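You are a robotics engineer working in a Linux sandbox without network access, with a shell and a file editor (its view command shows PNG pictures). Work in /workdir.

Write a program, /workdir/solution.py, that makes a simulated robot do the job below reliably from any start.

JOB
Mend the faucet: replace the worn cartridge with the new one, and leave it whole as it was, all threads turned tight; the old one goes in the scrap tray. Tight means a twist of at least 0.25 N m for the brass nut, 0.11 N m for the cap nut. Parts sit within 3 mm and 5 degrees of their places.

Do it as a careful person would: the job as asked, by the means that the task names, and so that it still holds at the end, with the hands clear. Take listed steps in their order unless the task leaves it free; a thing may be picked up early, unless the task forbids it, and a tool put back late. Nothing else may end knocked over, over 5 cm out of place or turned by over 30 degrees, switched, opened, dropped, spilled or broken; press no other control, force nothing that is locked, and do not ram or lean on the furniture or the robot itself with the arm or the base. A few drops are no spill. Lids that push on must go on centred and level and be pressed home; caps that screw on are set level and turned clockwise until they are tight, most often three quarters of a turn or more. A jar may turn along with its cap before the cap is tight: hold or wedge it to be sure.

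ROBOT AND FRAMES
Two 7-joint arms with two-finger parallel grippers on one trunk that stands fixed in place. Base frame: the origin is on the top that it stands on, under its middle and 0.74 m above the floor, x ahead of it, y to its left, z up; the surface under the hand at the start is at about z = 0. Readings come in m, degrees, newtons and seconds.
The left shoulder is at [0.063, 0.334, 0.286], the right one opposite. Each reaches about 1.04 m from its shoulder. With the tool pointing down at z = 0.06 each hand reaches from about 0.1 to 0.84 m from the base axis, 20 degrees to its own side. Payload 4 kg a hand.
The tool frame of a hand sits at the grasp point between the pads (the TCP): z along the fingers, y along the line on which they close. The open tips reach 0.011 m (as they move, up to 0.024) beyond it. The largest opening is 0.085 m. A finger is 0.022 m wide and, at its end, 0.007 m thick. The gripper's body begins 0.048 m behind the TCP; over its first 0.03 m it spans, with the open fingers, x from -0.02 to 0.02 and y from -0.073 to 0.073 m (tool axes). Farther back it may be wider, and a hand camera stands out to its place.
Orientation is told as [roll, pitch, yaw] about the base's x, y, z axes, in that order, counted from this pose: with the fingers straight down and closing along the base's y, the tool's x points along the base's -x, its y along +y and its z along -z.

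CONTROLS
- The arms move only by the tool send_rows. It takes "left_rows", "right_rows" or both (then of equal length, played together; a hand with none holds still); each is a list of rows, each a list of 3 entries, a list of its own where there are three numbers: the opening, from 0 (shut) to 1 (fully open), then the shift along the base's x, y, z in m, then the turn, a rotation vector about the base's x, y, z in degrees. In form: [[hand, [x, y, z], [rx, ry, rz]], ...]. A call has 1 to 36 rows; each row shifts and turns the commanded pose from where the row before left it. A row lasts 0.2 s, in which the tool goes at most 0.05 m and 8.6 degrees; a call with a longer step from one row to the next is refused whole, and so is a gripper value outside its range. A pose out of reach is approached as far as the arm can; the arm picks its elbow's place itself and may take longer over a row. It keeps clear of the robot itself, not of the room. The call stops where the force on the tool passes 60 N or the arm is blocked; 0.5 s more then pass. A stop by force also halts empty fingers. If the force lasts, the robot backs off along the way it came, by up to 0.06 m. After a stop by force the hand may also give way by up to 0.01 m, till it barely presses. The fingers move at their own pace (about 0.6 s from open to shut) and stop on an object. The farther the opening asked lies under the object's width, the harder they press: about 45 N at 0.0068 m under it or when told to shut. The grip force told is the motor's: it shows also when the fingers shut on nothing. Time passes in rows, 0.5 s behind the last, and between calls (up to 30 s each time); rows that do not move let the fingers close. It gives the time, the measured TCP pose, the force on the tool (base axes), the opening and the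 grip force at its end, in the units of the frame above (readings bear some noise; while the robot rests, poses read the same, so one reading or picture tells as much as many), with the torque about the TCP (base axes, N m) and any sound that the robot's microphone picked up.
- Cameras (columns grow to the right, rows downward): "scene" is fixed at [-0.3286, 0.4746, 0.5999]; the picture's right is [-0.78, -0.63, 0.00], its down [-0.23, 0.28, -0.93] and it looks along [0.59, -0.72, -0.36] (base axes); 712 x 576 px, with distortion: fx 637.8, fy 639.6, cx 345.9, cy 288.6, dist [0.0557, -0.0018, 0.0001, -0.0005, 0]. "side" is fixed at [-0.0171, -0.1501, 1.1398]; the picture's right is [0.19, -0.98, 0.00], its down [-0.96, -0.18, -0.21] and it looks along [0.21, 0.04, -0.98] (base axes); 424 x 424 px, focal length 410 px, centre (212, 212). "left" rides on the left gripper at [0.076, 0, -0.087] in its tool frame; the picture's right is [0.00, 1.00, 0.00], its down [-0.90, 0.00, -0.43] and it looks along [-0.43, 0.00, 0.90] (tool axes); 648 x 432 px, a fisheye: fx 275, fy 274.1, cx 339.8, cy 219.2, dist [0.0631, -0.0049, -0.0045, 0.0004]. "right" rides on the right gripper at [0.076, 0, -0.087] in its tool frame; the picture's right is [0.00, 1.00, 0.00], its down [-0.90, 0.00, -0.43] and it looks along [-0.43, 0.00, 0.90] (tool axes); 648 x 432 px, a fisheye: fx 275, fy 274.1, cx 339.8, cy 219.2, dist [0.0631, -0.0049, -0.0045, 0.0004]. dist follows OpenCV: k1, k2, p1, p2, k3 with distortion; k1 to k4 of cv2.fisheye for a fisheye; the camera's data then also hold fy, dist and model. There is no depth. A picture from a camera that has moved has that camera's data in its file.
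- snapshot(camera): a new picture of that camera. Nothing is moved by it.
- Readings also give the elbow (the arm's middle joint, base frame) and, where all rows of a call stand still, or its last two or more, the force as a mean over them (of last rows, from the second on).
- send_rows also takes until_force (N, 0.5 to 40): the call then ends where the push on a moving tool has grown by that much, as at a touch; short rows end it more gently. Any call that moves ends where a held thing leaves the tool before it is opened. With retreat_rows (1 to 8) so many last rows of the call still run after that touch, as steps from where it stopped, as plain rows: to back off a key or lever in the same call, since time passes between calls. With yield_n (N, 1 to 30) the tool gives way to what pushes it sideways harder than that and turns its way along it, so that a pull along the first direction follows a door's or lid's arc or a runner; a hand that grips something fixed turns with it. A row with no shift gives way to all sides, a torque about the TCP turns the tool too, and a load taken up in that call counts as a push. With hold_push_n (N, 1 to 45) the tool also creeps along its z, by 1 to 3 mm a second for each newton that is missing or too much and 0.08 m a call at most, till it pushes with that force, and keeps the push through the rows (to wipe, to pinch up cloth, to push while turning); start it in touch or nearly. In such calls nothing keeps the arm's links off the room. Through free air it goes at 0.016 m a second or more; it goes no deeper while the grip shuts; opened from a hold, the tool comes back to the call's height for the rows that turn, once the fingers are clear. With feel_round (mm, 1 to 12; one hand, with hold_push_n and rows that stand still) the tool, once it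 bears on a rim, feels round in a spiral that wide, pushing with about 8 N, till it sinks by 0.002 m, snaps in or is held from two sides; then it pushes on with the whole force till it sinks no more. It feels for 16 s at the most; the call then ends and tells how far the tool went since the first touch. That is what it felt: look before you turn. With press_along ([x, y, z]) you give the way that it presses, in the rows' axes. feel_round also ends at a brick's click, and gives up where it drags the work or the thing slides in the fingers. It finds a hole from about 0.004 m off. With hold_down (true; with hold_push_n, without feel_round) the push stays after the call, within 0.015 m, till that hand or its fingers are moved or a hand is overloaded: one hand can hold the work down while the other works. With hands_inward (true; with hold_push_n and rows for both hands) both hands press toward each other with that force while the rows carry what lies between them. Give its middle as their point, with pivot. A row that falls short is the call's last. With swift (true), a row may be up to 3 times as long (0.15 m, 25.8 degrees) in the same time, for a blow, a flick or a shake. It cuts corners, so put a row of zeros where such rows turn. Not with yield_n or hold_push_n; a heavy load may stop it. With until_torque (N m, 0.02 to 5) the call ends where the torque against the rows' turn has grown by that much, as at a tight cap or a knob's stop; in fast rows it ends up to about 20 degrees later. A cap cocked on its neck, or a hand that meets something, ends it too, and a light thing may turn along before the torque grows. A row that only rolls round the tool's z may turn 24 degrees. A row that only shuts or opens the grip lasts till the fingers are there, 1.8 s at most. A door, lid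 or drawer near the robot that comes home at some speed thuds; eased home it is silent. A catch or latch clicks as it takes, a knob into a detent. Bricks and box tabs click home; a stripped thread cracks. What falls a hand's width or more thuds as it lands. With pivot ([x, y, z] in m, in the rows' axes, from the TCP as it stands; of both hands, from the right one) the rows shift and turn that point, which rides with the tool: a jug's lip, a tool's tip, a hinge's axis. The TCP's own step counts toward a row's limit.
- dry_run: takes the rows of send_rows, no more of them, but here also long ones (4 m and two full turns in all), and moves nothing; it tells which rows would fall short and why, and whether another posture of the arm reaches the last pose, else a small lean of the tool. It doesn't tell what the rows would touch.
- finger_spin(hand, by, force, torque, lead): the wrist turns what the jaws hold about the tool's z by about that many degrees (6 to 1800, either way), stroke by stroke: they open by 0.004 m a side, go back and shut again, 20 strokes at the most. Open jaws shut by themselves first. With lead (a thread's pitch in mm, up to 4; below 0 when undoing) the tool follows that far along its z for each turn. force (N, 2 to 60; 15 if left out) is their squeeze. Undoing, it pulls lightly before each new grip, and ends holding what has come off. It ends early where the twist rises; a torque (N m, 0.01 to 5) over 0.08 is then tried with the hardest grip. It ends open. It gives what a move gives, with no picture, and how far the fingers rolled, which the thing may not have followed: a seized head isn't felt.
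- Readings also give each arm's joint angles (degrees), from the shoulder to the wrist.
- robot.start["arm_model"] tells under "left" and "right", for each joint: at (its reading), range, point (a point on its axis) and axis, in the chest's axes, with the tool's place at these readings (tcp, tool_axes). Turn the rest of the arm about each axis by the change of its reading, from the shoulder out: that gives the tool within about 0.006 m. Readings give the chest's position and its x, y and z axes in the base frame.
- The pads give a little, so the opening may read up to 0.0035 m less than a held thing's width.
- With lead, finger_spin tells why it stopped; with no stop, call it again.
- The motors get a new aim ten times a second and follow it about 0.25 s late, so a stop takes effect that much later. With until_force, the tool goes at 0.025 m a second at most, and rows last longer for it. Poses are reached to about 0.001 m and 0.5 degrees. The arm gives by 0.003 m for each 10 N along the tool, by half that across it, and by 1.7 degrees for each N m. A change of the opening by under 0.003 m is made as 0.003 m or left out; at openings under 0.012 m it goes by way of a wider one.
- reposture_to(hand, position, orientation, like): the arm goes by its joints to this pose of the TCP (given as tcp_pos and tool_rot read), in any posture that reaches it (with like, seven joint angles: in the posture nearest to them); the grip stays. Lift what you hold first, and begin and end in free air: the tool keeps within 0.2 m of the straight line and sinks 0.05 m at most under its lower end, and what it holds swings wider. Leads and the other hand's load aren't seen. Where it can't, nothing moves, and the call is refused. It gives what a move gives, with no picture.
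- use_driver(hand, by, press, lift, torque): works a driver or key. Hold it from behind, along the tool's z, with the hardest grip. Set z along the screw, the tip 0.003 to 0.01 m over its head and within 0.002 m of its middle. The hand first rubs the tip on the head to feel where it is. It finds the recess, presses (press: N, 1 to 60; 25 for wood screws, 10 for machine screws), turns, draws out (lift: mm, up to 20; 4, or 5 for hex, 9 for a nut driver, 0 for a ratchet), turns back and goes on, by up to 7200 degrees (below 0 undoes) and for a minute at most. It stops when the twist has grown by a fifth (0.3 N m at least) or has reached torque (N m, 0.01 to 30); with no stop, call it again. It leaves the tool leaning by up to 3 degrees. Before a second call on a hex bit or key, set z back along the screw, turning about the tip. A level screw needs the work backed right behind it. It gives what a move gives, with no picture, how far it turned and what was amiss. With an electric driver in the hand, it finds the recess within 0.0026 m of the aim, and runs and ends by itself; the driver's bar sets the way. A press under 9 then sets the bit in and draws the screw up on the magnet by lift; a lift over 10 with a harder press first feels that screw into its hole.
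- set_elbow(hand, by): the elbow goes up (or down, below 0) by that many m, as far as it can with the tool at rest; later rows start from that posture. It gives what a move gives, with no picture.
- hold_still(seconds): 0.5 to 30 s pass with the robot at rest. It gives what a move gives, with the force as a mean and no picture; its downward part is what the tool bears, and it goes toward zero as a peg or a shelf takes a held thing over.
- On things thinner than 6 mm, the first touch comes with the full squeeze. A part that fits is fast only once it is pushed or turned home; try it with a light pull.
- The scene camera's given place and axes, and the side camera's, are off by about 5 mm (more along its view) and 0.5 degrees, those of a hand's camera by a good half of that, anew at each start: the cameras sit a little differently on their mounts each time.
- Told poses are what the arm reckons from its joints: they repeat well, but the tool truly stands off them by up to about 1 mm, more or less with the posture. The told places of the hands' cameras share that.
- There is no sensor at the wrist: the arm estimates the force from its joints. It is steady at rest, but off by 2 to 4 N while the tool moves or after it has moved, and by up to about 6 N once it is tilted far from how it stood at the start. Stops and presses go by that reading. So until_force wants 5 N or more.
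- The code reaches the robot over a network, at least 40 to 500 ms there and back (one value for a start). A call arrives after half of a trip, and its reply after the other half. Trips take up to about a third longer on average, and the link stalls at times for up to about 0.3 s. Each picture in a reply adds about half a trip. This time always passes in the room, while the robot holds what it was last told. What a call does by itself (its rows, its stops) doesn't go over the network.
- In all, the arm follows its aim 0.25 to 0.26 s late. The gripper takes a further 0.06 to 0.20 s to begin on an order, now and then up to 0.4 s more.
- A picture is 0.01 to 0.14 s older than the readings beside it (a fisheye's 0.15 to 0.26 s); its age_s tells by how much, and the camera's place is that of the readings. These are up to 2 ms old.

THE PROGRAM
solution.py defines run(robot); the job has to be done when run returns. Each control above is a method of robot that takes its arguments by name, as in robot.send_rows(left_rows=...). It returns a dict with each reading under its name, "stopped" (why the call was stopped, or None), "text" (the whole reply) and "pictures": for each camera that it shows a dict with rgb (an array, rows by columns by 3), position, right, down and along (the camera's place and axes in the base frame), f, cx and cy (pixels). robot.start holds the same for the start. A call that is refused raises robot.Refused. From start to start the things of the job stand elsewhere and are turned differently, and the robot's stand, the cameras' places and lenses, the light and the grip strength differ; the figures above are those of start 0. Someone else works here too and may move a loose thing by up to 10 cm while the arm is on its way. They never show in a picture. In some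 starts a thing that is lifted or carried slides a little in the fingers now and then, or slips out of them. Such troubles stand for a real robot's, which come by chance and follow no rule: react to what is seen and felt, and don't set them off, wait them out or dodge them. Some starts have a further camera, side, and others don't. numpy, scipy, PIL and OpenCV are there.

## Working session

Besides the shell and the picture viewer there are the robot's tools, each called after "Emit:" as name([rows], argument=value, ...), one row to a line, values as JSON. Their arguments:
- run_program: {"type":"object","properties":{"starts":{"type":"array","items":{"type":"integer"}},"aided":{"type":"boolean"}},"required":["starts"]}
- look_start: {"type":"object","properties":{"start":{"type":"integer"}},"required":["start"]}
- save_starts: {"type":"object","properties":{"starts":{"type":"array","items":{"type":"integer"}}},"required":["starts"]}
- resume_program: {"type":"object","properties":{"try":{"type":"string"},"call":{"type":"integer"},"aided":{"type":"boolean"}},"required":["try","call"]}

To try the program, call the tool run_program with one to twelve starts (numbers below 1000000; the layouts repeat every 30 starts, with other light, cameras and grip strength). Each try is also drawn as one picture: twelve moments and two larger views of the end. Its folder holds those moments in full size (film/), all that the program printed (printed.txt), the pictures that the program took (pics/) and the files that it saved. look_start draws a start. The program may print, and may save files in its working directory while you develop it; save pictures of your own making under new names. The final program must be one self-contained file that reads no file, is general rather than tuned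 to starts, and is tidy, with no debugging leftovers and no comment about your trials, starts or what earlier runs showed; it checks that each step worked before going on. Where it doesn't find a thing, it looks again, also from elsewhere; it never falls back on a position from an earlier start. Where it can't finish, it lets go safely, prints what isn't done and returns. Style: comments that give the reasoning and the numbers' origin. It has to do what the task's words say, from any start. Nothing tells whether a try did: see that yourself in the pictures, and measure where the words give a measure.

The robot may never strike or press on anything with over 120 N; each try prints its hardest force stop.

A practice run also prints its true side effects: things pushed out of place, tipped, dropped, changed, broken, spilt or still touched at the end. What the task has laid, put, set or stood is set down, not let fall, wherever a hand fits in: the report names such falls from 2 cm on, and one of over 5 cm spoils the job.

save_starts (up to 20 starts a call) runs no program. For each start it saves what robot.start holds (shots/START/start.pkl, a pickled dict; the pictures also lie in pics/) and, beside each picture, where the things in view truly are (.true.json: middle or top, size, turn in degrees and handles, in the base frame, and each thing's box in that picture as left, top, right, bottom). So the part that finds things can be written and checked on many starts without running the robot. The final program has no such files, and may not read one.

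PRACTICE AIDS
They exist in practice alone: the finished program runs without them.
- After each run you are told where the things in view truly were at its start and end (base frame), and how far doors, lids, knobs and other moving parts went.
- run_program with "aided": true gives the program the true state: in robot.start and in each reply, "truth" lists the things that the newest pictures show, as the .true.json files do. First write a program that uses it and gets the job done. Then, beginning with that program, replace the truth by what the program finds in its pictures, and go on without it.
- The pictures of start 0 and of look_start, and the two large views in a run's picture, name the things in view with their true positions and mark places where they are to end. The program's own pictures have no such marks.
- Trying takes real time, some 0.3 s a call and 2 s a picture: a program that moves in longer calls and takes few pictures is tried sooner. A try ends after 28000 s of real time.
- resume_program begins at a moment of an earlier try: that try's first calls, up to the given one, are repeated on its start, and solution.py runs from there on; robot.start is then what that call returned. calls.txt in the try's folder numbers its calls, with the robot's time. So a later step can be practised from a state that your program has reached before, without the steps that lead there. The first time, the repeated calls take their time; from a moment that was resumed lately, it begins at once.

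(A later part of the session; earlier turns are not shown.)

```bash
cd /workdir; ls; ls dev src; wc -l src/*.py; cat src/00_head.py src/10_arm.py
```

```text
__pycache__
dev
pics
runs
shots
solution.py
src
start0
tmp
dev:
build.sh
e1.py
e2.py
e3.py
e4.py
e5.py
e6.py
e7.py
e8.py
fake.py
job0.py
lib0.py
mont.py
pr.sh
sh.py
shapes.py
short.sh
stat.py
t_cal.py
t_fake.py
t_geo.py
t_geo2.py
t_geo3.py
t_hand.py
t_inhand.py
t_map.py
t_neg.py
t_noise.py
t_pad.py
t_part.py
t_slab.py
t_survey.py
tail.py
v0.py

src:
00_head.py
10_arm.py
20_sight.py
30_parts.py
35_find.py
40_bench.py
50_job.py
   19 src/00_head.py
  277 src/10_arm.py
  241 src/20_sight.py
   98 src/30_parts.py
  187 src/35_find.py
  130 src/40_bench.py
  501 src/50_job.py
 1453 total
"""Replaces the faucet's worn cartridge.

The right arm does the work and sees with its own camera. It finds the faucet,
the new cartridge and the tray, and learns on the faucet how that camera sits.
Cap nut, lever, dome and brass nut come off and are laid on free spots of the
bench; the worn cartridge goes in the tray; the new one and the four parts go
on in the reverse order. A loose part is looked for anew before each grip and
measured in the fingers before it is fitted, so one that was moved, slid or
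dropped is simply fetched from where it is.
"""
import copy
import functools
from dataclasses import dataclass

import cv2
import numpy as np
from scipy import ndimage
from scipy.optimize import least_squares
from scipy.spatial.transform import Rotation

# ---------------------------------------------------------------------------
# Poses (4 x 4 matrices; metres and degrees)
# ---------------------------------------------------------------------------

UP = np.array([0.0, 0.0, 1.0])
FINGERS_DOWN = np.diag([-1.0, 1.0, -1.0])  # the tool's axes at orientation [0, 0, 0]


def turned(vector):
    return Rotation.from_rotvec(vector, degrees=True).as_matrix()


def frame(position=(0, 0, 0), rotation=np.eye(3)):
    pose = np.eye(4)
    pose[:3, :3], pose[:3, 3] = rotation, position
    return pose


def tool_pose(position, yaw, tilt=0.0):
    """Tilt turns the hand about its closing line; above 0 it raises the camera."""
    return frame(position, turned(yaw * UP) @ turned([0, tilt, 0]) @ FINGERS_DOWN)


def shifted(pose, shift):
    return frame(pose[:3, 3] + shift, pose[:3, :3])


def at_height(pose, z):
    return shifted(pose, (z - pose[2, 3]) * UP)


def spun(pose, angle, centre):
    """The pose turned about the vertical through centre."""
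    centre = np.array([centre[0], centre[1], 0.0])
    rotation = turned(angle * UP)
    return frame(centre - rotation @ centre, rotation) @ pose


def placed(pose, points):
    return np.asarray(points) @ pose[:3, :3].T + pose[:3, 3]


def turn_between(start, end):
    """The rotation vector that takes one pose's axes to the other's."""
    return Rotation.from_matrix(end[:3, :3] @ start[:3, :3].T).as_rotvec(degrees=True)


def level_distance(a, b):
    return np.linalg.norm(a[:2, 3] - b[:2, 3])


def bearing(vector):
    return np.degrees(np.arctan2(vector[1], vector[0]))


def wrapped(angle):
    return (angle + 180.0) % 360.0 - 180.0


def angle_between(a, b):
    return np.degrees(np.arccos(np.clip(np.dot(a, b) / np.linalg.norm(a) / np.linalg.norm(b), -1, 1)))


# ---------------------------------------------------------------------------
# One arm
# ---------------------------------------------------------------------------

WIDEST = 0.085


class Trouble(Exception):
    """A step did not work."""


class Lost(Trouble):
    """A part is not where it should be."""


def tip_reach(gap):
    """How far the fingertips stand beyond the TCP.

    They swing on 57 mm links, from 11 mm when open to 24 mm when shut.
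    """
    return 0.011 + 0.942 * (np.sqrt(0.05715 ** 2 - (gap / 2 - 0.005) ** 2) - 0.0431)


class Arm:
    """Moves one arm and keeps track of the pose that it was last told to take."""

    # A row's limits, with a little in hand. Rolls keep to them too: the arm
    # swings its elbow to help with a faster one, which costs accuracy.
    STEP, TURN = 0.045, 8.3

    def __init__(self, robot, side):
        self.robot, self.side = robot, side
        self.reply = robot.start
        model = robot.start["arm_model"][side]
        points = np.array(model["point"]) + robot.start["chest position"]
        self.shoulder = np.array([points[0, 0], points[0, 1], points[1, 2]])
        self.upper_arm = np.linalg.norm(points[3] - points[1])
        self.forearm = np.linalg.norm(points[5] - points[3])
        self.hand = np.linalg.norm(np.subtract(model["tcp"], model["point"][5]))
        self.limits = np.array(model["range"])
        self.mirror = np.sign(model["axis"][0][2])  # the arms count joints 1 and 7 in opposite senses
        self.aim = self.pose
        self.gap = WIDEST
        self.holding = None  # the width of what the fingers should have between them
        self.sounds = []

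    def read(self, name):
        return self.reply[f"{self.side}_{name}"]

    @property
    def pose(self):
        rotation = Rotation.from_euler("xyz", self.read("tool_rot"), degrees=True).as_matrix()
        return frame(self.read("tcp_pos"), rotation @ FINGERS_DOWN)

    @property
    def push(self):
        """The upward force on the tool."""
        return self.read("wrist_force")[2]

    # The arm works with its elbow up. A pose is then best told by its distance
    # and bearing from the shoulder, its height, the wrist's roll and the lean
    # of the tool: paths that are straight in these keep off the arm's own
    # column and never wind the wrist beyond its range.

    def _polar(self, pose):
        offset = pose[:3, 3] - self.shoulder
        x, y, z, w = Rotation.from_matrix(pose[:3, :3] @ FINGERS_DOWN).as_quat()
        yaw = 2 * np.degrees(np.arctan2(z, w))
        lean = Rotation.from_matrix(turned(-yaw * UP) @ pose[:3, :3] @ FINGERS_DOWN).as_rotvec(degrees=True)
        roll = wrapped(yaw - bearing(offset) + 180)
        return np.array([np.hypot(*offset[:2]), bearing(offset), pose[2, 3], roll, lean[0], lean[1]])

    def _unpolar(self, polar):
        distance, direction, z, roll, lean_x, lean_y = polar
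        position = self.shoulder + turned(direction * UP)[:, 0] * distance
        rotation = turned((roll + direction - 180) * UP) @ turned([lean_x, lean_y, 0]) @ FINGERS_DOWN
        return frame([position[0], position[1], z], rotation)

    def roll_of(self, pose):
        """The wrist's roll: 0 with the camera on the far side from the shoulder."""
        return self._polar(pose)[3]

    def rolled(self, position, roll):
        """The fingers-down pose at a position with that roll."""
        return tool_pose(position, roll + bearing(np.subtract(position, self.shoulder)) - 180)

    def path(self, start, goal, step=STEP):
        """The poses, a row apart, that lead from start to goal."""
        a, b = self._polar(start), self._polar(goal)
        count = 1
        while True:
            poses = [self._unpolar(a + (b - a) * k / count) for k in range(1, count + 1)]
            excess = max(max(np.linalg.norm((q - p)[:3, 3]) / step, np.linalg.norm(turn_between(p, q)) / self.TURN)
                         for p, q in zip([start] + poses, poses))
            if excess <= 1:
                return poses
            count = max(count + 1, int(count * excess))

    def posture(self, pose):
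        """The elbow-up joint angles for a pose and the forearm's two ends, or None where the arm can't take it."""
        wrist = pose[:3, 3] - self.hand * pose[:3, 2] - self.shoulder
        span, out = np.linalg.norm(wrist), np.hypot(*wrist[:2])
        a, b = self.upper_arm, self.forearm
        elbow = np.degrees(np.arccos(np.clip((span ** 2 - a * a - b * b) / (2 * a * b), -1, 1)))
        inner = np.degrees(np.arccos(np.clip((span ** 2 + a * a - b * b) / (2 * a * span), -1, 1)))
        shoulder = angle_between(wrist, UP) - inner
        forearm = turned(bearing(wrist) * UP) @ turned([0, shoulder + elbow, 0])
        hand = forearm.T @ pose[:3, :3]
        bend = angle_between(hand[:, 2], UP)
        twist, roll = bearing(hand[:, 2]), wrapped(bearing(hand[2] * [-1, 1, 0]) - 180)
        joints = np.array([self.mirror * bearing(wrist), shoulder, 0, elbow,
                           -self.mirror * twist, bend, -self.mirror * roll])
        spare = np.minimum(joints - self.limits[:, 0], self.limits[:, 1] - joints)
        # Near the first joint's axis and with elbow or wrist straight, small moves take large swings.
        if out < 0.13 or elbow < 25 or bend < 10 or (spare < [30, 5, 0, 0.3, 60, 5, 20]).any():
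            return None
        return joints, self.shoulder + [wrist - b * forearm[:, 2], wrist]

    def _note(self, reply):
        self.reply = reply
        self.sounds += [line for line in reply["text"].splitlines() if line.startswith("heard")]
        stopped = reply["stopped"]
        if stopped and "on the row's line" in stopped:
            self.aim = at_height(self.aim, self.pose[2, 3])
        elif stopped:
            self.aim = self.pose
        if self.holding and (self.read("opening") < self.holding - 0.004 or "left the tool" in (stopped or "")):
            self.holding = None
            raise Lost("it slipped out of the fingers")
        return stopped

    def _play(self, poses, **options):
        """Sends a row for each pose; returns why it stopped early, or None."""
        for first in range(0, len(poses), 36):
            part = poses[first:first + 36]
            rows = [[self.gap / WIDEST, (q - p)[:3, 3].tolist(), turn_between(p, q).tolist()]
                    for p, q in zip([self.aim] + part, part)]
            reply = self.robot.send_rows(**{f"{self.side}_rows": rows}, **options)
            self.aim = part[-1]
            if "short by" in reply["text"] and not reply["stopped"]:
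                reply = dict(reply, stopped="the pose is out of reach")
            stopped = self._note(reply)
            if stopped:
                return stopped
        return None

    def _go(self, goal, step, **options):
        for _ in range(3):
            # A still row lets the arm settle. A part that was let go a moment ago can be reported as lost.
            stopped = self._play(self.path(self.aim, goal, step) + [goal], **options)
            if "left the tool" not in (stopped or ""):
                break
        return stopped

    def move(self, goal, step=STEP):
        """Goes through free air."""
        stopped = self._go(goal, step)
        if stopped:
            raise Trouble(f"the {self.side} arm was stopped: {stopped}")
        # Rows are relative, so the aim could drift from the robot's. Misses
        # of 0.5 mm are mere friction and count little; larger ones count in full.
        miss, turn = (self.pose - self.aim)[:3, 3], turn_between(self.aim, self.pose)
        self.aim = frame(self.aim[:3, 3] + miss ** 3 / (miss ** 2 + 0.0012 ** 2),
                         turned(turn ** 3 / (turn ** 2 + 0.7 ** 2)) @ self.aim[:3, :3])

    def rise(self, z, step=STEP):
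        if self.aim[2, 3] < z - 0.005:
            self.move(at_height(self.aim, z), step)

    def nudge(self, rise):
        """One small step up or down, in touch with something."""
        self._play([shifted(self.aim, rise * UP)])

    def lower(self, goal, force=7.0, step=0.003):
        """Sinks slowly toward the goal; tells whether it touched something on the way."""
        return bool(self._go(goal, step, until_force=force))

    def feel(self, force=10.0):
        """Bears on a rim, feels round for the hole and goes down in it."""
        self._play([self.aim] * 2, hold_push_n=force, feel_round=4, press_along=(-UP).tolist())
        self.aim = self.pose

    def twist(self, angle, centre, rise=0.0):
        """Turns the hand about the vertical through centre, rising as it goes."""
        count = int(np.ceil(abs(angle) / self.TURN))
        stopped = self._play([shifted(spun(self.aim, angle * k / count, centre), rise * k / count * UP)
                              for k in range(1, count + 1)])
        if stopped:
            raise Trouble(f"the turn was stopped: {stopped}")

    def set_gap(self, gap):
        self.gap, self.holding = float(np.clip(gap, 0, WIDEST)), None
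        self._play([self.aim])

    def grip(self, width, squeeze=0.014):
        """Shuts on something of that width, which has to be there."""
        self.set_gap(width - squeeze)
        if abs(self.read("opening") - width) > 0.0035 or self.read("grasp_force") < 10:
            raise Lost(f"the fingers shut to {self.read('opening') * 1000:.0f} mm, not on it")
        self.holding = self.read("opening")

    def unfold(self, goal):
        """Goes to the goal in the elbow-up posture, whatever the posture was."""
        orientation = Rotation.from_matrix(goal[:3, :3] @ FINGERS_DOWN).as_euler("xyz", degrees=True)
        reply = self.robot.reposture_to(hand=self.side, position=goal[:3, 3].tolist(),
                                        orientation=orientation.tolist(), like=self.posture(goal)[0].tolist())
        self.aim = goal
        self._note(reply)

    def keep_elbow_up(self):
        """Brings back an elbow that has wandered sideways; the third joint's angle shows that."""
        if abs(self.read("joint angles")[2]) > 35:
            self._note(self.robot.set_elbow(hand=self.side, by=0.3))
```

```bash
cd /workdir; cat src/50_job.py
```

```text
# ---------------------------------------------------------------------------
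# The job
# ---------------------------------------------------------------------------

TRAVEL = 0.245  # at this height of the TCP, fingers and load pass over the faucet, ...
OVERHEAD = 0.36  # ... at this one over the leaflet too
LOOKOUT = 0.33  # empty fingers pass over everything
STROKE = 286.0  # the wrist's roll, with 30 degrees to spare at each end


def all_round(pose):
    return [pose @ frame(rotation=turned(yaw * UP)) for yaw in range(0, 360, 15)]


def alike(part, pose):
    """The poses of a part that look the same: all but the lever are round."""
    return [pose] if part is LEVER else all_round(pose)


class Job:
    def __init__(self, robot):
        self.robot = robot
        self.arm, self.idle_arm = Arm(robot, "right"), Arm(robot, "left")
        self.eye = Eye(self.arm)
        self.bench = None
        self.part = self.held = None  # what was last gripped, and its pose in the tool's frame
        self.undone = set()  # the nuts that have been off their threads

    # ----- Getting about -----

    def cost(self, pose, blocks, gap, load=np.empty((0, 4))):
        """How awkward a pose of the tool is; 1 or more if the arm can't take it."""
        posture = self.arm.posture(pose)
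        hand = carried(pose, hand_balls(gap))
        if posture is None or distances(MAST, np.linspace(*posture[1], 6)).min() < 0.055:  # the forearm's radius
            return 1.0
        if (hand[:, 2] - hand[:, 3]).min() < -0.003:
            return 1.0
        return self.bench.crowding(blocks, hand, carried(pose, load))

    def easiest(self, part, places, held):
        """The least cost, and the tool's pose for it, of having the part in hand at one of the places."""
        arm, inverse = self.arm, np.linalg.inv(held)
        blocks = self.bench.blocks(part, self.bench.on_faucet(places[0]))
        load, roll_now = carried(held, part.balls), arm.roll_of(arm.aim)
        best = (1.0, None)
        for pose in (place @ inverse for place in places):
            roll = arm.roll_of(pose)
            if (-90 if part.pitch else -150) <= roll <= 150:  # a nut needs room for its first turn
                cost = 0.0003 * angle_between(pose[:3, 2], -UP) + 0.00001 * abs(roll - roll_now)
                if cost < best[0]:
                    cost += self.cost(pose, blocks, part.width + 0.022, load)
                if cost < best[0] and self.cost(at_height(pose, TRAVEL), blocks, part.width + 0.022) < 1:
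                    best = (cost, pose)
        return best

    def travel(self, goal):
        """Rises, crosses the bench and stops above the goal, at the height for travel."""
        arm = self.arm
        arm.rise(TRAVEL, step=0.03)
        arm.keep_elbow_up()
        part = self.part if arm.holding else None
        blocks = self.bench.blocks(part, at_faucet=True)
        load = carried(self.held, part.balls) if part else np.empty((0, 4))

        def in_front(pose):  # of the arms' columns and the mast
            return shifted(pose, [max(0.26 - pose[0, 3], 0), 0, 0])

        def cost(route):
            rows = [pose for a, b in zip([arm.aim] + route, route) for pose in arm.path(a, b)]
            return 0.001 * len(route) + sum(self.cost(pose, blocks, arm.gap, load) + 0.0002 for pose in rows)

        end = at_height(goal, max(goal[2, 3], TRAVEL))
        routes = [[end], [in_front(arm.aim), in_front(end), end]]
        routes += [[at_height(pose, OVERHEAD) for pose in [arm.aim] + route] + [end] for route in routes]
        for pose in min(routes, key=cost):
            if not np.allclose(pose, arm.aim, atol=0.002):
                arm.move(pose)

    # ----- Looking -----

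    def lookouts(self):
        """Rounds of poses from which the camera sees the whole bench, each round from another side."""
        sides = (-0.45, -0.15, 0.12) if self.arm.aim[1, 3] < -0.15 else (0.12, -0.15, -0.45)
        return [[tool_pose([0.33, y, LOOKOUT], 180) for y in sides],
                [self.arm.rolled([0.3, y - 0.05, LOOKOUT], 90) for y in sides[::-1]],
                [self.arm.rolled([0.42, y - 0.05, LOOKOUT], -90) for y in sides]]

    def look_from(self, pose):
        self.arm.move(pose)
        return self.eye.look()

    def make_ready(self):
        """Puts the left hand out of the way and the right elbow up."""
        for arm, position in ((self.idle_arm, [0.3, 0.44, 0.45]), (self.arm, [0.33, self.arm.aim[1, 3], 0.4])):
            arm.nudge(np.clip(0.4 - arm.aim[2, 3], 0, Arm.STEP))  # a change of posture can dip by 0.05 m
            goal = arm.rolled(position, 0)
            try:
                arm.unfold(goal)
            except self.robot.Refused:
                arm.move(goal)

    def survey(self):
        """Finds faucet, tray and new cartridge, and calibrates the camera on the faucet."""
        arm, views, faucet = self.arm, [], None
        self.make_ready()
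        for poses in self.lookouts():
            arm.rise(LOOKOUT)
            views += [self.look_from(pose) for pose in poses]
            if faucet is None:
                faucet = self.measure_faucet(views)
            tray, blue = find_tray(views), find_blue(views)
            if not any(found is None for found in (faucet, tray, blue)):
                break
        else:
            raise Trouble("the faucet, the tray or the new cartridge was not found")
        self.bench = Bench(faucet, [block(frame(arm.shoulder), 0.6, 0.05),
                                    block(frame(self.idle_arm.shoulder), 2.0, 0.06),
                                    block(self.idle_arm.aim, 2.0, 0.08)])
        self.bench.tray, self.bench.places[NEW] = tray, blue
        self.bench.note(*views)

    def measure_faucet(self, views):
        """The faucet's exact frame, or None; the views that this takes are added to the list."""
        guess, _ = find_faucet(views)
        views.append(self.look_from(self.arm.rolled(at_height(guess, LOOKOUT)[:3, 3], 60)))
        faucet, score = find_faucet(views)
        if score < 0.08 or level_distance(faucet, guess) > 0.03:
            return None
        for z, roll in ((0.235, 135), (0.235, 45), (0.235, -45), (0.235, -135), (LOOKOUT, -120)):
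            views.append(self.look_from(self.arm.rolled(at_height(faucet, z)[:3, 3], roll)))
        return calibrate(views[-6:], faucet)

    def sight(self, view, part, near, within, refuted=()):
        """Where the view shows a loose part within that distance of a pose, or None."""
        bench = self.bench
        others = [place for other, place in bench.places.items() if other is not part]
        taken = [block(pose, 1.0) for pose in (bench.faucet, *others, *refuted)]
        found = []
        for level in (0.0, SLAB_TOP):
            def is_free(points):
                return ((bench.from_strange(points) > -0.03) & (distances(taken, points).min(0) > 0.02)
                        & (bench.on_slab(points) == (level > 0)))

            found.append(find_standing(view, part, at_height(near, level)[:3, 3], within, is_free))
        pose, share = max(found, key=lambda entry: entry[1])
        # In shares of its edges a part scores 0.45 to 0.9, less from afar; the look from close by decides.
        return pose if share > (0.45 if within < 0.05 else 0.35) else None

    def seen_on_faucet(self, part):
        """Where on the faucet a part is, or None."""
        self.travel(self.grasp_at(part, self.bench.home(part)))
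        pose, share = find_on_faucet(self.eye.look(), part, self.bench.faucet)
        return pose if share > 0.55 else None  # the rings of what lies under it score up to 0.5

    def search(self, part, last):
        """Looks for a part that is not where it should be, first near where it last was, then all over the bench."""
        arm, bench, refuted = self.arm, self.bench, []
        arm.set_gap(WIDEST)
        if level_distance(last, bench.faucet) < 0.05:
            place = self.seen_on_faucet(part)
            if place is not None:
                return place
        nearby = [self.lookout_over(last, roll) for roll in (0, 90)]
        for lookout in nearby + sum(self.lookouts(), []):
            self.travel(lookout)
            place = self.sight(self.eye.look(), part, lookout, 0.3, refuted)
            if place is not None:
                self.travel(self.lookout_over(place, arm.roll_of(arm.aim), TRAVEL))
                confirmed = self.sight(self.eye.look(), part, place, 0.03)
                if confirmed is not None:
                    return confirmed
                refuted.append(place)
        if level_distance(last, bench.faucet) < 0.05:  # chrome on chrome is hard to see; the grip will tell
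            return shifted(bench.home(part), part.rest * UP)
        raise Trouble("it is nowhere to be seen")

    def lookout_over(self, place, roll, z=LOOKOUT):
        """A pose above a place, or as near to that as the upright hand can go."""
        offset = (place[:3, 3] - self.arm.shoulder) * [1, 1, 0]
        x, y, _ = self.arm.shoulder + offset * np.clip(np.linalg.norm(offset), 0.24, 0.58) / np.linalg.norm(offset)
        return self.arm.rolled([max(x, 0.18), y, z], roll)

    # ----- Taking hold -----

    def grasp_at(self, part, place, roll=0.0):
        """The upright pose for a part on the faucet; the camera stands over the lever's handle."""
        if part is LEVER:
            return place @ part.grasp(180)
        return self.arm.rolled(placed(place, part.grasp(0)[:3, 3]), roll)

    def plan(self, part, places, targets):
        """The tool's pose, and the part's in its frame, for the easiest way from one of the places to a target.

        If no one grasp serves at both ends, it is the easiest at the places.
        """
        best = (2.0, None, None)
        for tilt in sorted(range(-32, 33, 8), key=abs):
            for yaw in (180, 0) if part is LEVER else (0,):
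                held = np.linalg.inv(part.grasp(yaw, tilt))
                cost, grasp = self.easiest(part, places, held)
                if grasp is not None and cost < best[0]:
                    cost += self.easiest(part, targets, held)[0] + 0.002 * (part is LEVER and yaw == 0)
                    best = min(best, (cost, grasp, held), key=lambda entry: entry[0])
        if best[1] is None:
            raise Trouble("the hand can't get at it")
        return best[1:]

    def close_on(self, part, grasp, held):
        """Comes down round the part from just above it and grips it."""
        if self.arm.lower(grasp, force=10, step=0.005) and self.arm.pose[2, 3] > grasp[2, 3] + 0.002:
            raise Lost("the fingers came down on something")
        self.arm.grip(part.width)
        self.part, self.held = part, held

    def hover(self, part, place, grasp):
        """The grasp's pose, raised till the fingertips clear the part."""
        top = max(z + radius for _, _, z, radius in carried(place, part.balls))
        return at_height(grasp, top + 0.01 + tip_reach(0))

    def take(self, part, targets):
        """Takes a part from wherever it is, in a grasp that suits the targets."""
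        arm, bench = self.arm, self.bench
        for _ in range(5):
            place = bench.places[part]
            if bench.on_faucet(place):
                return self.take_off(part, targets)
            grasp, held = self.plan(part, alike(part, place), targets)
            arm.gap = min(part.width + 0.02, WIDEST)
            self.travel(grasp)
            view = self.eye.look()
            seen = self.sight(view, part, place, 0.12)
            bench.places[part] = self.search(part, place) if seen is None else seen
            if seen is None or level_distance(seen, place) > 0.02:
                continue
            bench.note(view)
            grasp, held = self.plan(part, alike(part, seen), targets)
            self.travel(grasp)
            arm.move(self.hover(part, seen, grasp), step=0.03)
            near = self.sight(self.eye.look(), part, seen, 0.02)
            if near is None or level_distance(near, seen) > 0.008:
                continue  # it was moved meanwhile
            bench.places[part] = near
            grasp = near @ np.linalg.inv(seen) @ grasp
            arm.move(self.hover(part, near, grasp))
            return self.close_on(part, grasp, held)
        raise Trouble("it does not stay where it was seen")

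    def take_off(self, part, targets):
        """Unscrews or pulls a part off the faucet."""
        arm, place = self.arm, self.bench.places[part]
        if part in (WORN, NEW):
            grasp, held = self.plan(part, all_round(place), targets)
        else:
            grasp = self.grasp_at(part, place, -STROKE / 2 if part.pitch else 0.0)
            held = np.linalg.inv(grasp) @ place
        arm.gap = part.width + 0.02
        self.travel(grasp)
        self.close_on(part, grasp, held)
        if part.pitch:
            self.unscrew(part)
        arm.move(shifted(arm.aim, 0.02 * UP), step=0.004)  # a push fit lets go at up to 40 N, 13 mm of the arm's give

    # ----- Threads -----

    def regrip(self, part, undone, roll, squeeze=0.014):
        """Lets go of a nut that is so many degrees from its seat, rolls the wrist and takes hold again."""
        place = shifted(self.bench.home(part), part.pitch * np.clip(undone, 0, THREAD) / 360 * UP)
        grasp = self.grasp_at(part, place, roll)
        self.arm.set_gap(part.width + 0.012)
        self.arm.move(grasp)
        self.arm.keep_elbow_up()
        self.arm.grip(part.width, squeeze)
        self.held = np.linalg.inv(grasp) @ place

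    def comes_off(self):
        """Pulls lightly, with the 18 N of 6 mm of the arm's give; tells whether the part followed."""
        z = self.arm.pose[2, 3]
        for _ in range(2):
            self.arm.nudge(0.003)
            if self.arm.pose[2, 3] > z + 0.002:
                return True
        self.arm.nudge(-0.006)
        return False

    def unscrew(self, part):
        for stroke in range(1, 9):
            self.arm.twist(STROKE, self.bench.faucet[:3, 3], part.pitch * STROKE / 360)
            if (stroke * STROKE > THREAD or part in self.undone) and self.comes_off():
                self.undone.add(part)
                return
            self.regrip(part, stroke * STROKE, -STROKE / 2)
        raise Trouble("it does not come off its thread")

    def screw_on(self, part):
        """Turns a nut that rests on its thread till it is tight.

        The arm's torque reading wanders by 0.1 N m, too much to stop on. So
        the last of the thread goes in small steps, and the readings beyond the
        seat are held against those before it. The pads slip at 0.3 to 1 N m,
        which is over the twist needed and spares the thread.
        """
        arm, axis = self.arm, self.bench.faucet[:3, 3]
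        squeeze = 0.014 if arm.read("grasp_force") < 48 else 0.004  # some 40 N in either case
        arm.nudge(-0.001)
        done, twists = 45.0, []
        arm.twist(-done, axis, -part.pitch * done / 360)  # once it bites, the hand may let go and stand upright
        while done < THREAD + 450:
            self.regrip(part, THREAD - done, STROKE / 2, squeeze)
            left = STROKE
            while left > 10:
                angle = min(left, max(THREAD - 75 - done, 15))
                arm.twist(-angle, axis, -part.pitch * angle / 360 * (done < THREAD))
                done, left = done + angle, left - angle
                if done >= THREAD - 75:
                    twists.append(arm.read("torque")[2])
                if done >= THREAD + 30 and np.mean(twists[-3:]) - np.mean(twists[:4]) > max(part.tight, 0.16):
                    return
        raise Trouble("it does not get tight")

    # ----- Setting down -----

    def carry(self, targets):
        """Takes the part in hand to above the easiest target; returns the tool's pose that sets it there."""
        part = self.part
        _, goal = self.easiest(part, targets, self.held)
        if goal is None:
            raise Trouble("it can't be set there as it is held")
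        target = goal @ self.held
        self.travel(goal)
        held, share = find_in_hand(self.eye.look(), part, self.held)
        if share > 0.35:  # else the touch has to do
            self.held = held
        return target @ np.linalg.inv(self.held)

    def put_down(self, goal):
        """Sets the part in hand on the bench or in the tray, lets go and sees that it stands."""
        arm, part = self.arm, self.part
        arm.move(shifted(goal, 0.04 * UP), step=0.03)  # over anything flat that was put there meanwhile
        arm.lower(shifted(goal, -0.006 * UP), step=0.004)
        if arm.pose[2, 3] > goal[2, 3] + 0.01:
            self.bench.obstacles.append(block(frame((goal @ self.held)[:3, 3]), 0.04, 0.02))
            raise Trouble("something is in its way")
        place = self.bench.places[part] = goal @ self.held
        arm.set_gap(part.width + 0.02)
        arm.move(self.hover(part, place, goal), step=0.02)
        seen = self.sight(self.eye.look(), part, place, 0.02)
        if seen is not None:
            self.bench.places[part] = seen

    def spots(self, part):
        return all_round(self.bench.free_spot(part, self.arm.shoulder))

    def tray_spots(self):
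        offsets = [(0, 0), (0.03, 0.022), (0.03, -0.022), (-0.03, 0.022), (-0.03, -0.022)]
        return [pose for x, y in offsets for pose in all_round(self.bench.tray @ frame([x, y, TRAY_FLOOR]))]

    def tray_has_moved(self):
        """Looks for the tray anew, from here or else from elsewhere."""
        views, before = [self.eye.look()], self.bench.tray
        for lookout in [None] + sum(self.lookouts(), []):
            if lookout is not None:
                self.travel(at_height(lookout, OVERHEAD))
                views.append(self.eye.look())
            tray = find_tray(views)
            if tray is not None:
                self.bench.tray = tray
                return len(views) > 1 or level_distance(tray, before) > 0.012
        raise Trouble("the tray is nowhere to be seen")

    def set_on(self, part):
        """Lowers the part in hand on to the faucet till it rests where it is pressed or turned home."""
        arm, home = self.arm, self.bench.home(part)
        for _ in range(3):
            goal = self.carry(alike(part, home))
            resting = goal[2, 3] + part.rest
            arm.move(shifted(goal, (part.snag + 0.006 - part.seat) * UP), step=0.02)
            arm.sounds.clear()
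            for _ in range(3):
                arm.lower(shifted(at_height(arm.aim, goal[2, 3]), -0.004 * UP), step=0.004)
                if arm.pose[2, 3] < resting + 0.002:
                    return
                arm.feel()
                if arm.pose[2, 3] < resting + 0.003:
                    return
        arm.rise(TRAVEL, step=0.01)
        raise Trouble("it does not go on")

    def lever_turn(self):
        """By how many degrees the lever on the faucet is turned from its place."""
        home = self.bench.home(LEVER)
        pose, share = find_on_faucet(self.eye.look(), LEVER, self.bench.faucet)
        if share < 0.35:
            raise Lost("the lever is not to be seen on the faucet")
        return wrapped(bearing(pose[:, 0]) - bearing(home[:, 0]))

    def press_home(self, part):
        """Lets go of lever or dome and presses on its top with the fingertips till it snaps in."""
        arm, place = self.arm, shifted(self.bench.home(part), part.rest * UP)
        grasp = self.grasp_at(part, place, arm.roll_of(arm.aim))
        touch = at_height(grasp, place[2, 3] + part.height + tip_reach(part.press_gap))
        above = shifted(touch, 0.008 * UP)
        for _ in range(3):
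            arm.set_gap(part.width + 0.016)
            arm.rise(above[2, 3], step=0.02)
            arm.move(above)
            turn = self.lever_turn() if part is LEVER else 0.0
            if abs(turn) < 2:
                break
            self.close_on(part, grasp, np.linalg.inv(grasp) @ place)
            arm.twist(-turn, place[:3, 3])
        arm.set_gap(part.press_gap)
        arm.lower(shifted(touch, -0.004 * UP))
        for _ in range(9):  # 9 N a step; push fits take up to 45 N and the arm stops at 60
            if any("snap" in sound for sound in arm.sounds) or arm.push > 50:
                break
            arm.nudge(-0.003 if arm.push < 40 else -0.0015)
        arm.move(above, step=0.01)
        if not any("snap" in sound for sound in arm.sounds):
            raise Trouble("it did not snap in")
        if part is LEVER and abs(self.lever_turn()) > 3.5:
            raise Trouble("it points the wrong way")

    # ----- The steps -----

    def remove(self, part):
        if self.bench.on_faucet(self.bench.places[part]):
            self.take(part, self.spots(part))
            self.put_down(self.carry(self.spots(part)))

    def scrap(self, part):
        bench = self.bench
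        while not bench.in_tray(carried(bench.places[part], part.balls)[:, :3], 0.005).all():
            self.take(part, self.tray_spots())
            goal = self.carry(self.tray_spots())
            while self.tray_has_moved():
                goal = self.carry(self.tray_spots())
            self.put_down(goal)
            self.arm.rise(TRAVEL)
            self.tray_has_moved()

    def fit(self, part):
        arm, home = self.arm, self.bench.home(part)
        self.take(part, alike(part, home))
        self.set_on(part)
        self.bench.places[part] = home
        if part.pitch:
            self.screw_on(part)
        elif part.press_gap:
            self.press_home(part)
        arm.set_gap(part.width + 0.016)
        arm.rise(TRAVEL, step=0.03)

    def let_go(self):
        """Empties the hand: a part in the air is set down on the bench, one on the faucet stays there."""
        arm = self.arm
        if arm.holding:
            place = self.bench.places[self.part] = arm.pose @ self.held
            if not (self.bench.on_faucet(place) and place[2, 3] < self.part.seat + self.part.rest + 0.004):
                self.put_down(self.carry(self.spots(self.part)))
        arm.set_gap(arm.read("opening") + 0.02)
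        arm.rise(TRAVEL, step=0.02)

    def persist(self, step, part):
        """Does a step; after a mishap it finds the part again and starts the step anew."""
        mishap = lost_at = None
        for _ in range(6):
            try:
                if mishap:
                    self.let_go()
                if lost_at is not None:
                    self.bench.places[part], lost_at = self.search(part, lost_at), None
                return step(part)
            except Trouble as trouble:
                print(f"{part.name}: {trouble}")
                mishap = trouble
                if isinstance(trouble, Lost):
                    lost_at = self.arm.pose
        raise mishap


def run(robot):
    job = Job(robot)
    steps = [("take off", job.remove, part) for part in (CAP, LEVER, DOME, NUT)]
    steps += [("scrap", job.scrap, WORN)]
    steps += [("fit", job.fit, part) for part in (NEW, NUT, DOME, LEVER, CAP)]
    try:
        job.survey()
        while steps:
            job.persist(*steps[0][1:])
            steps.pop(0)
        print("The faucet is mended.")
    except (Trouble, robot.Refused) as trouble:
        print(f"Gave up: {trouble}. Not done: " + ", ".join(f"{verb} the {part.name}" for verb, _, part in steps) + ".")
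    try:
        job.let_go()
        job.arm.rise(LOOKOUT)
    except (Trouble, robot.Refused) as trouble:
        print(f"The hand could not be cleared: {trouble}.")
```

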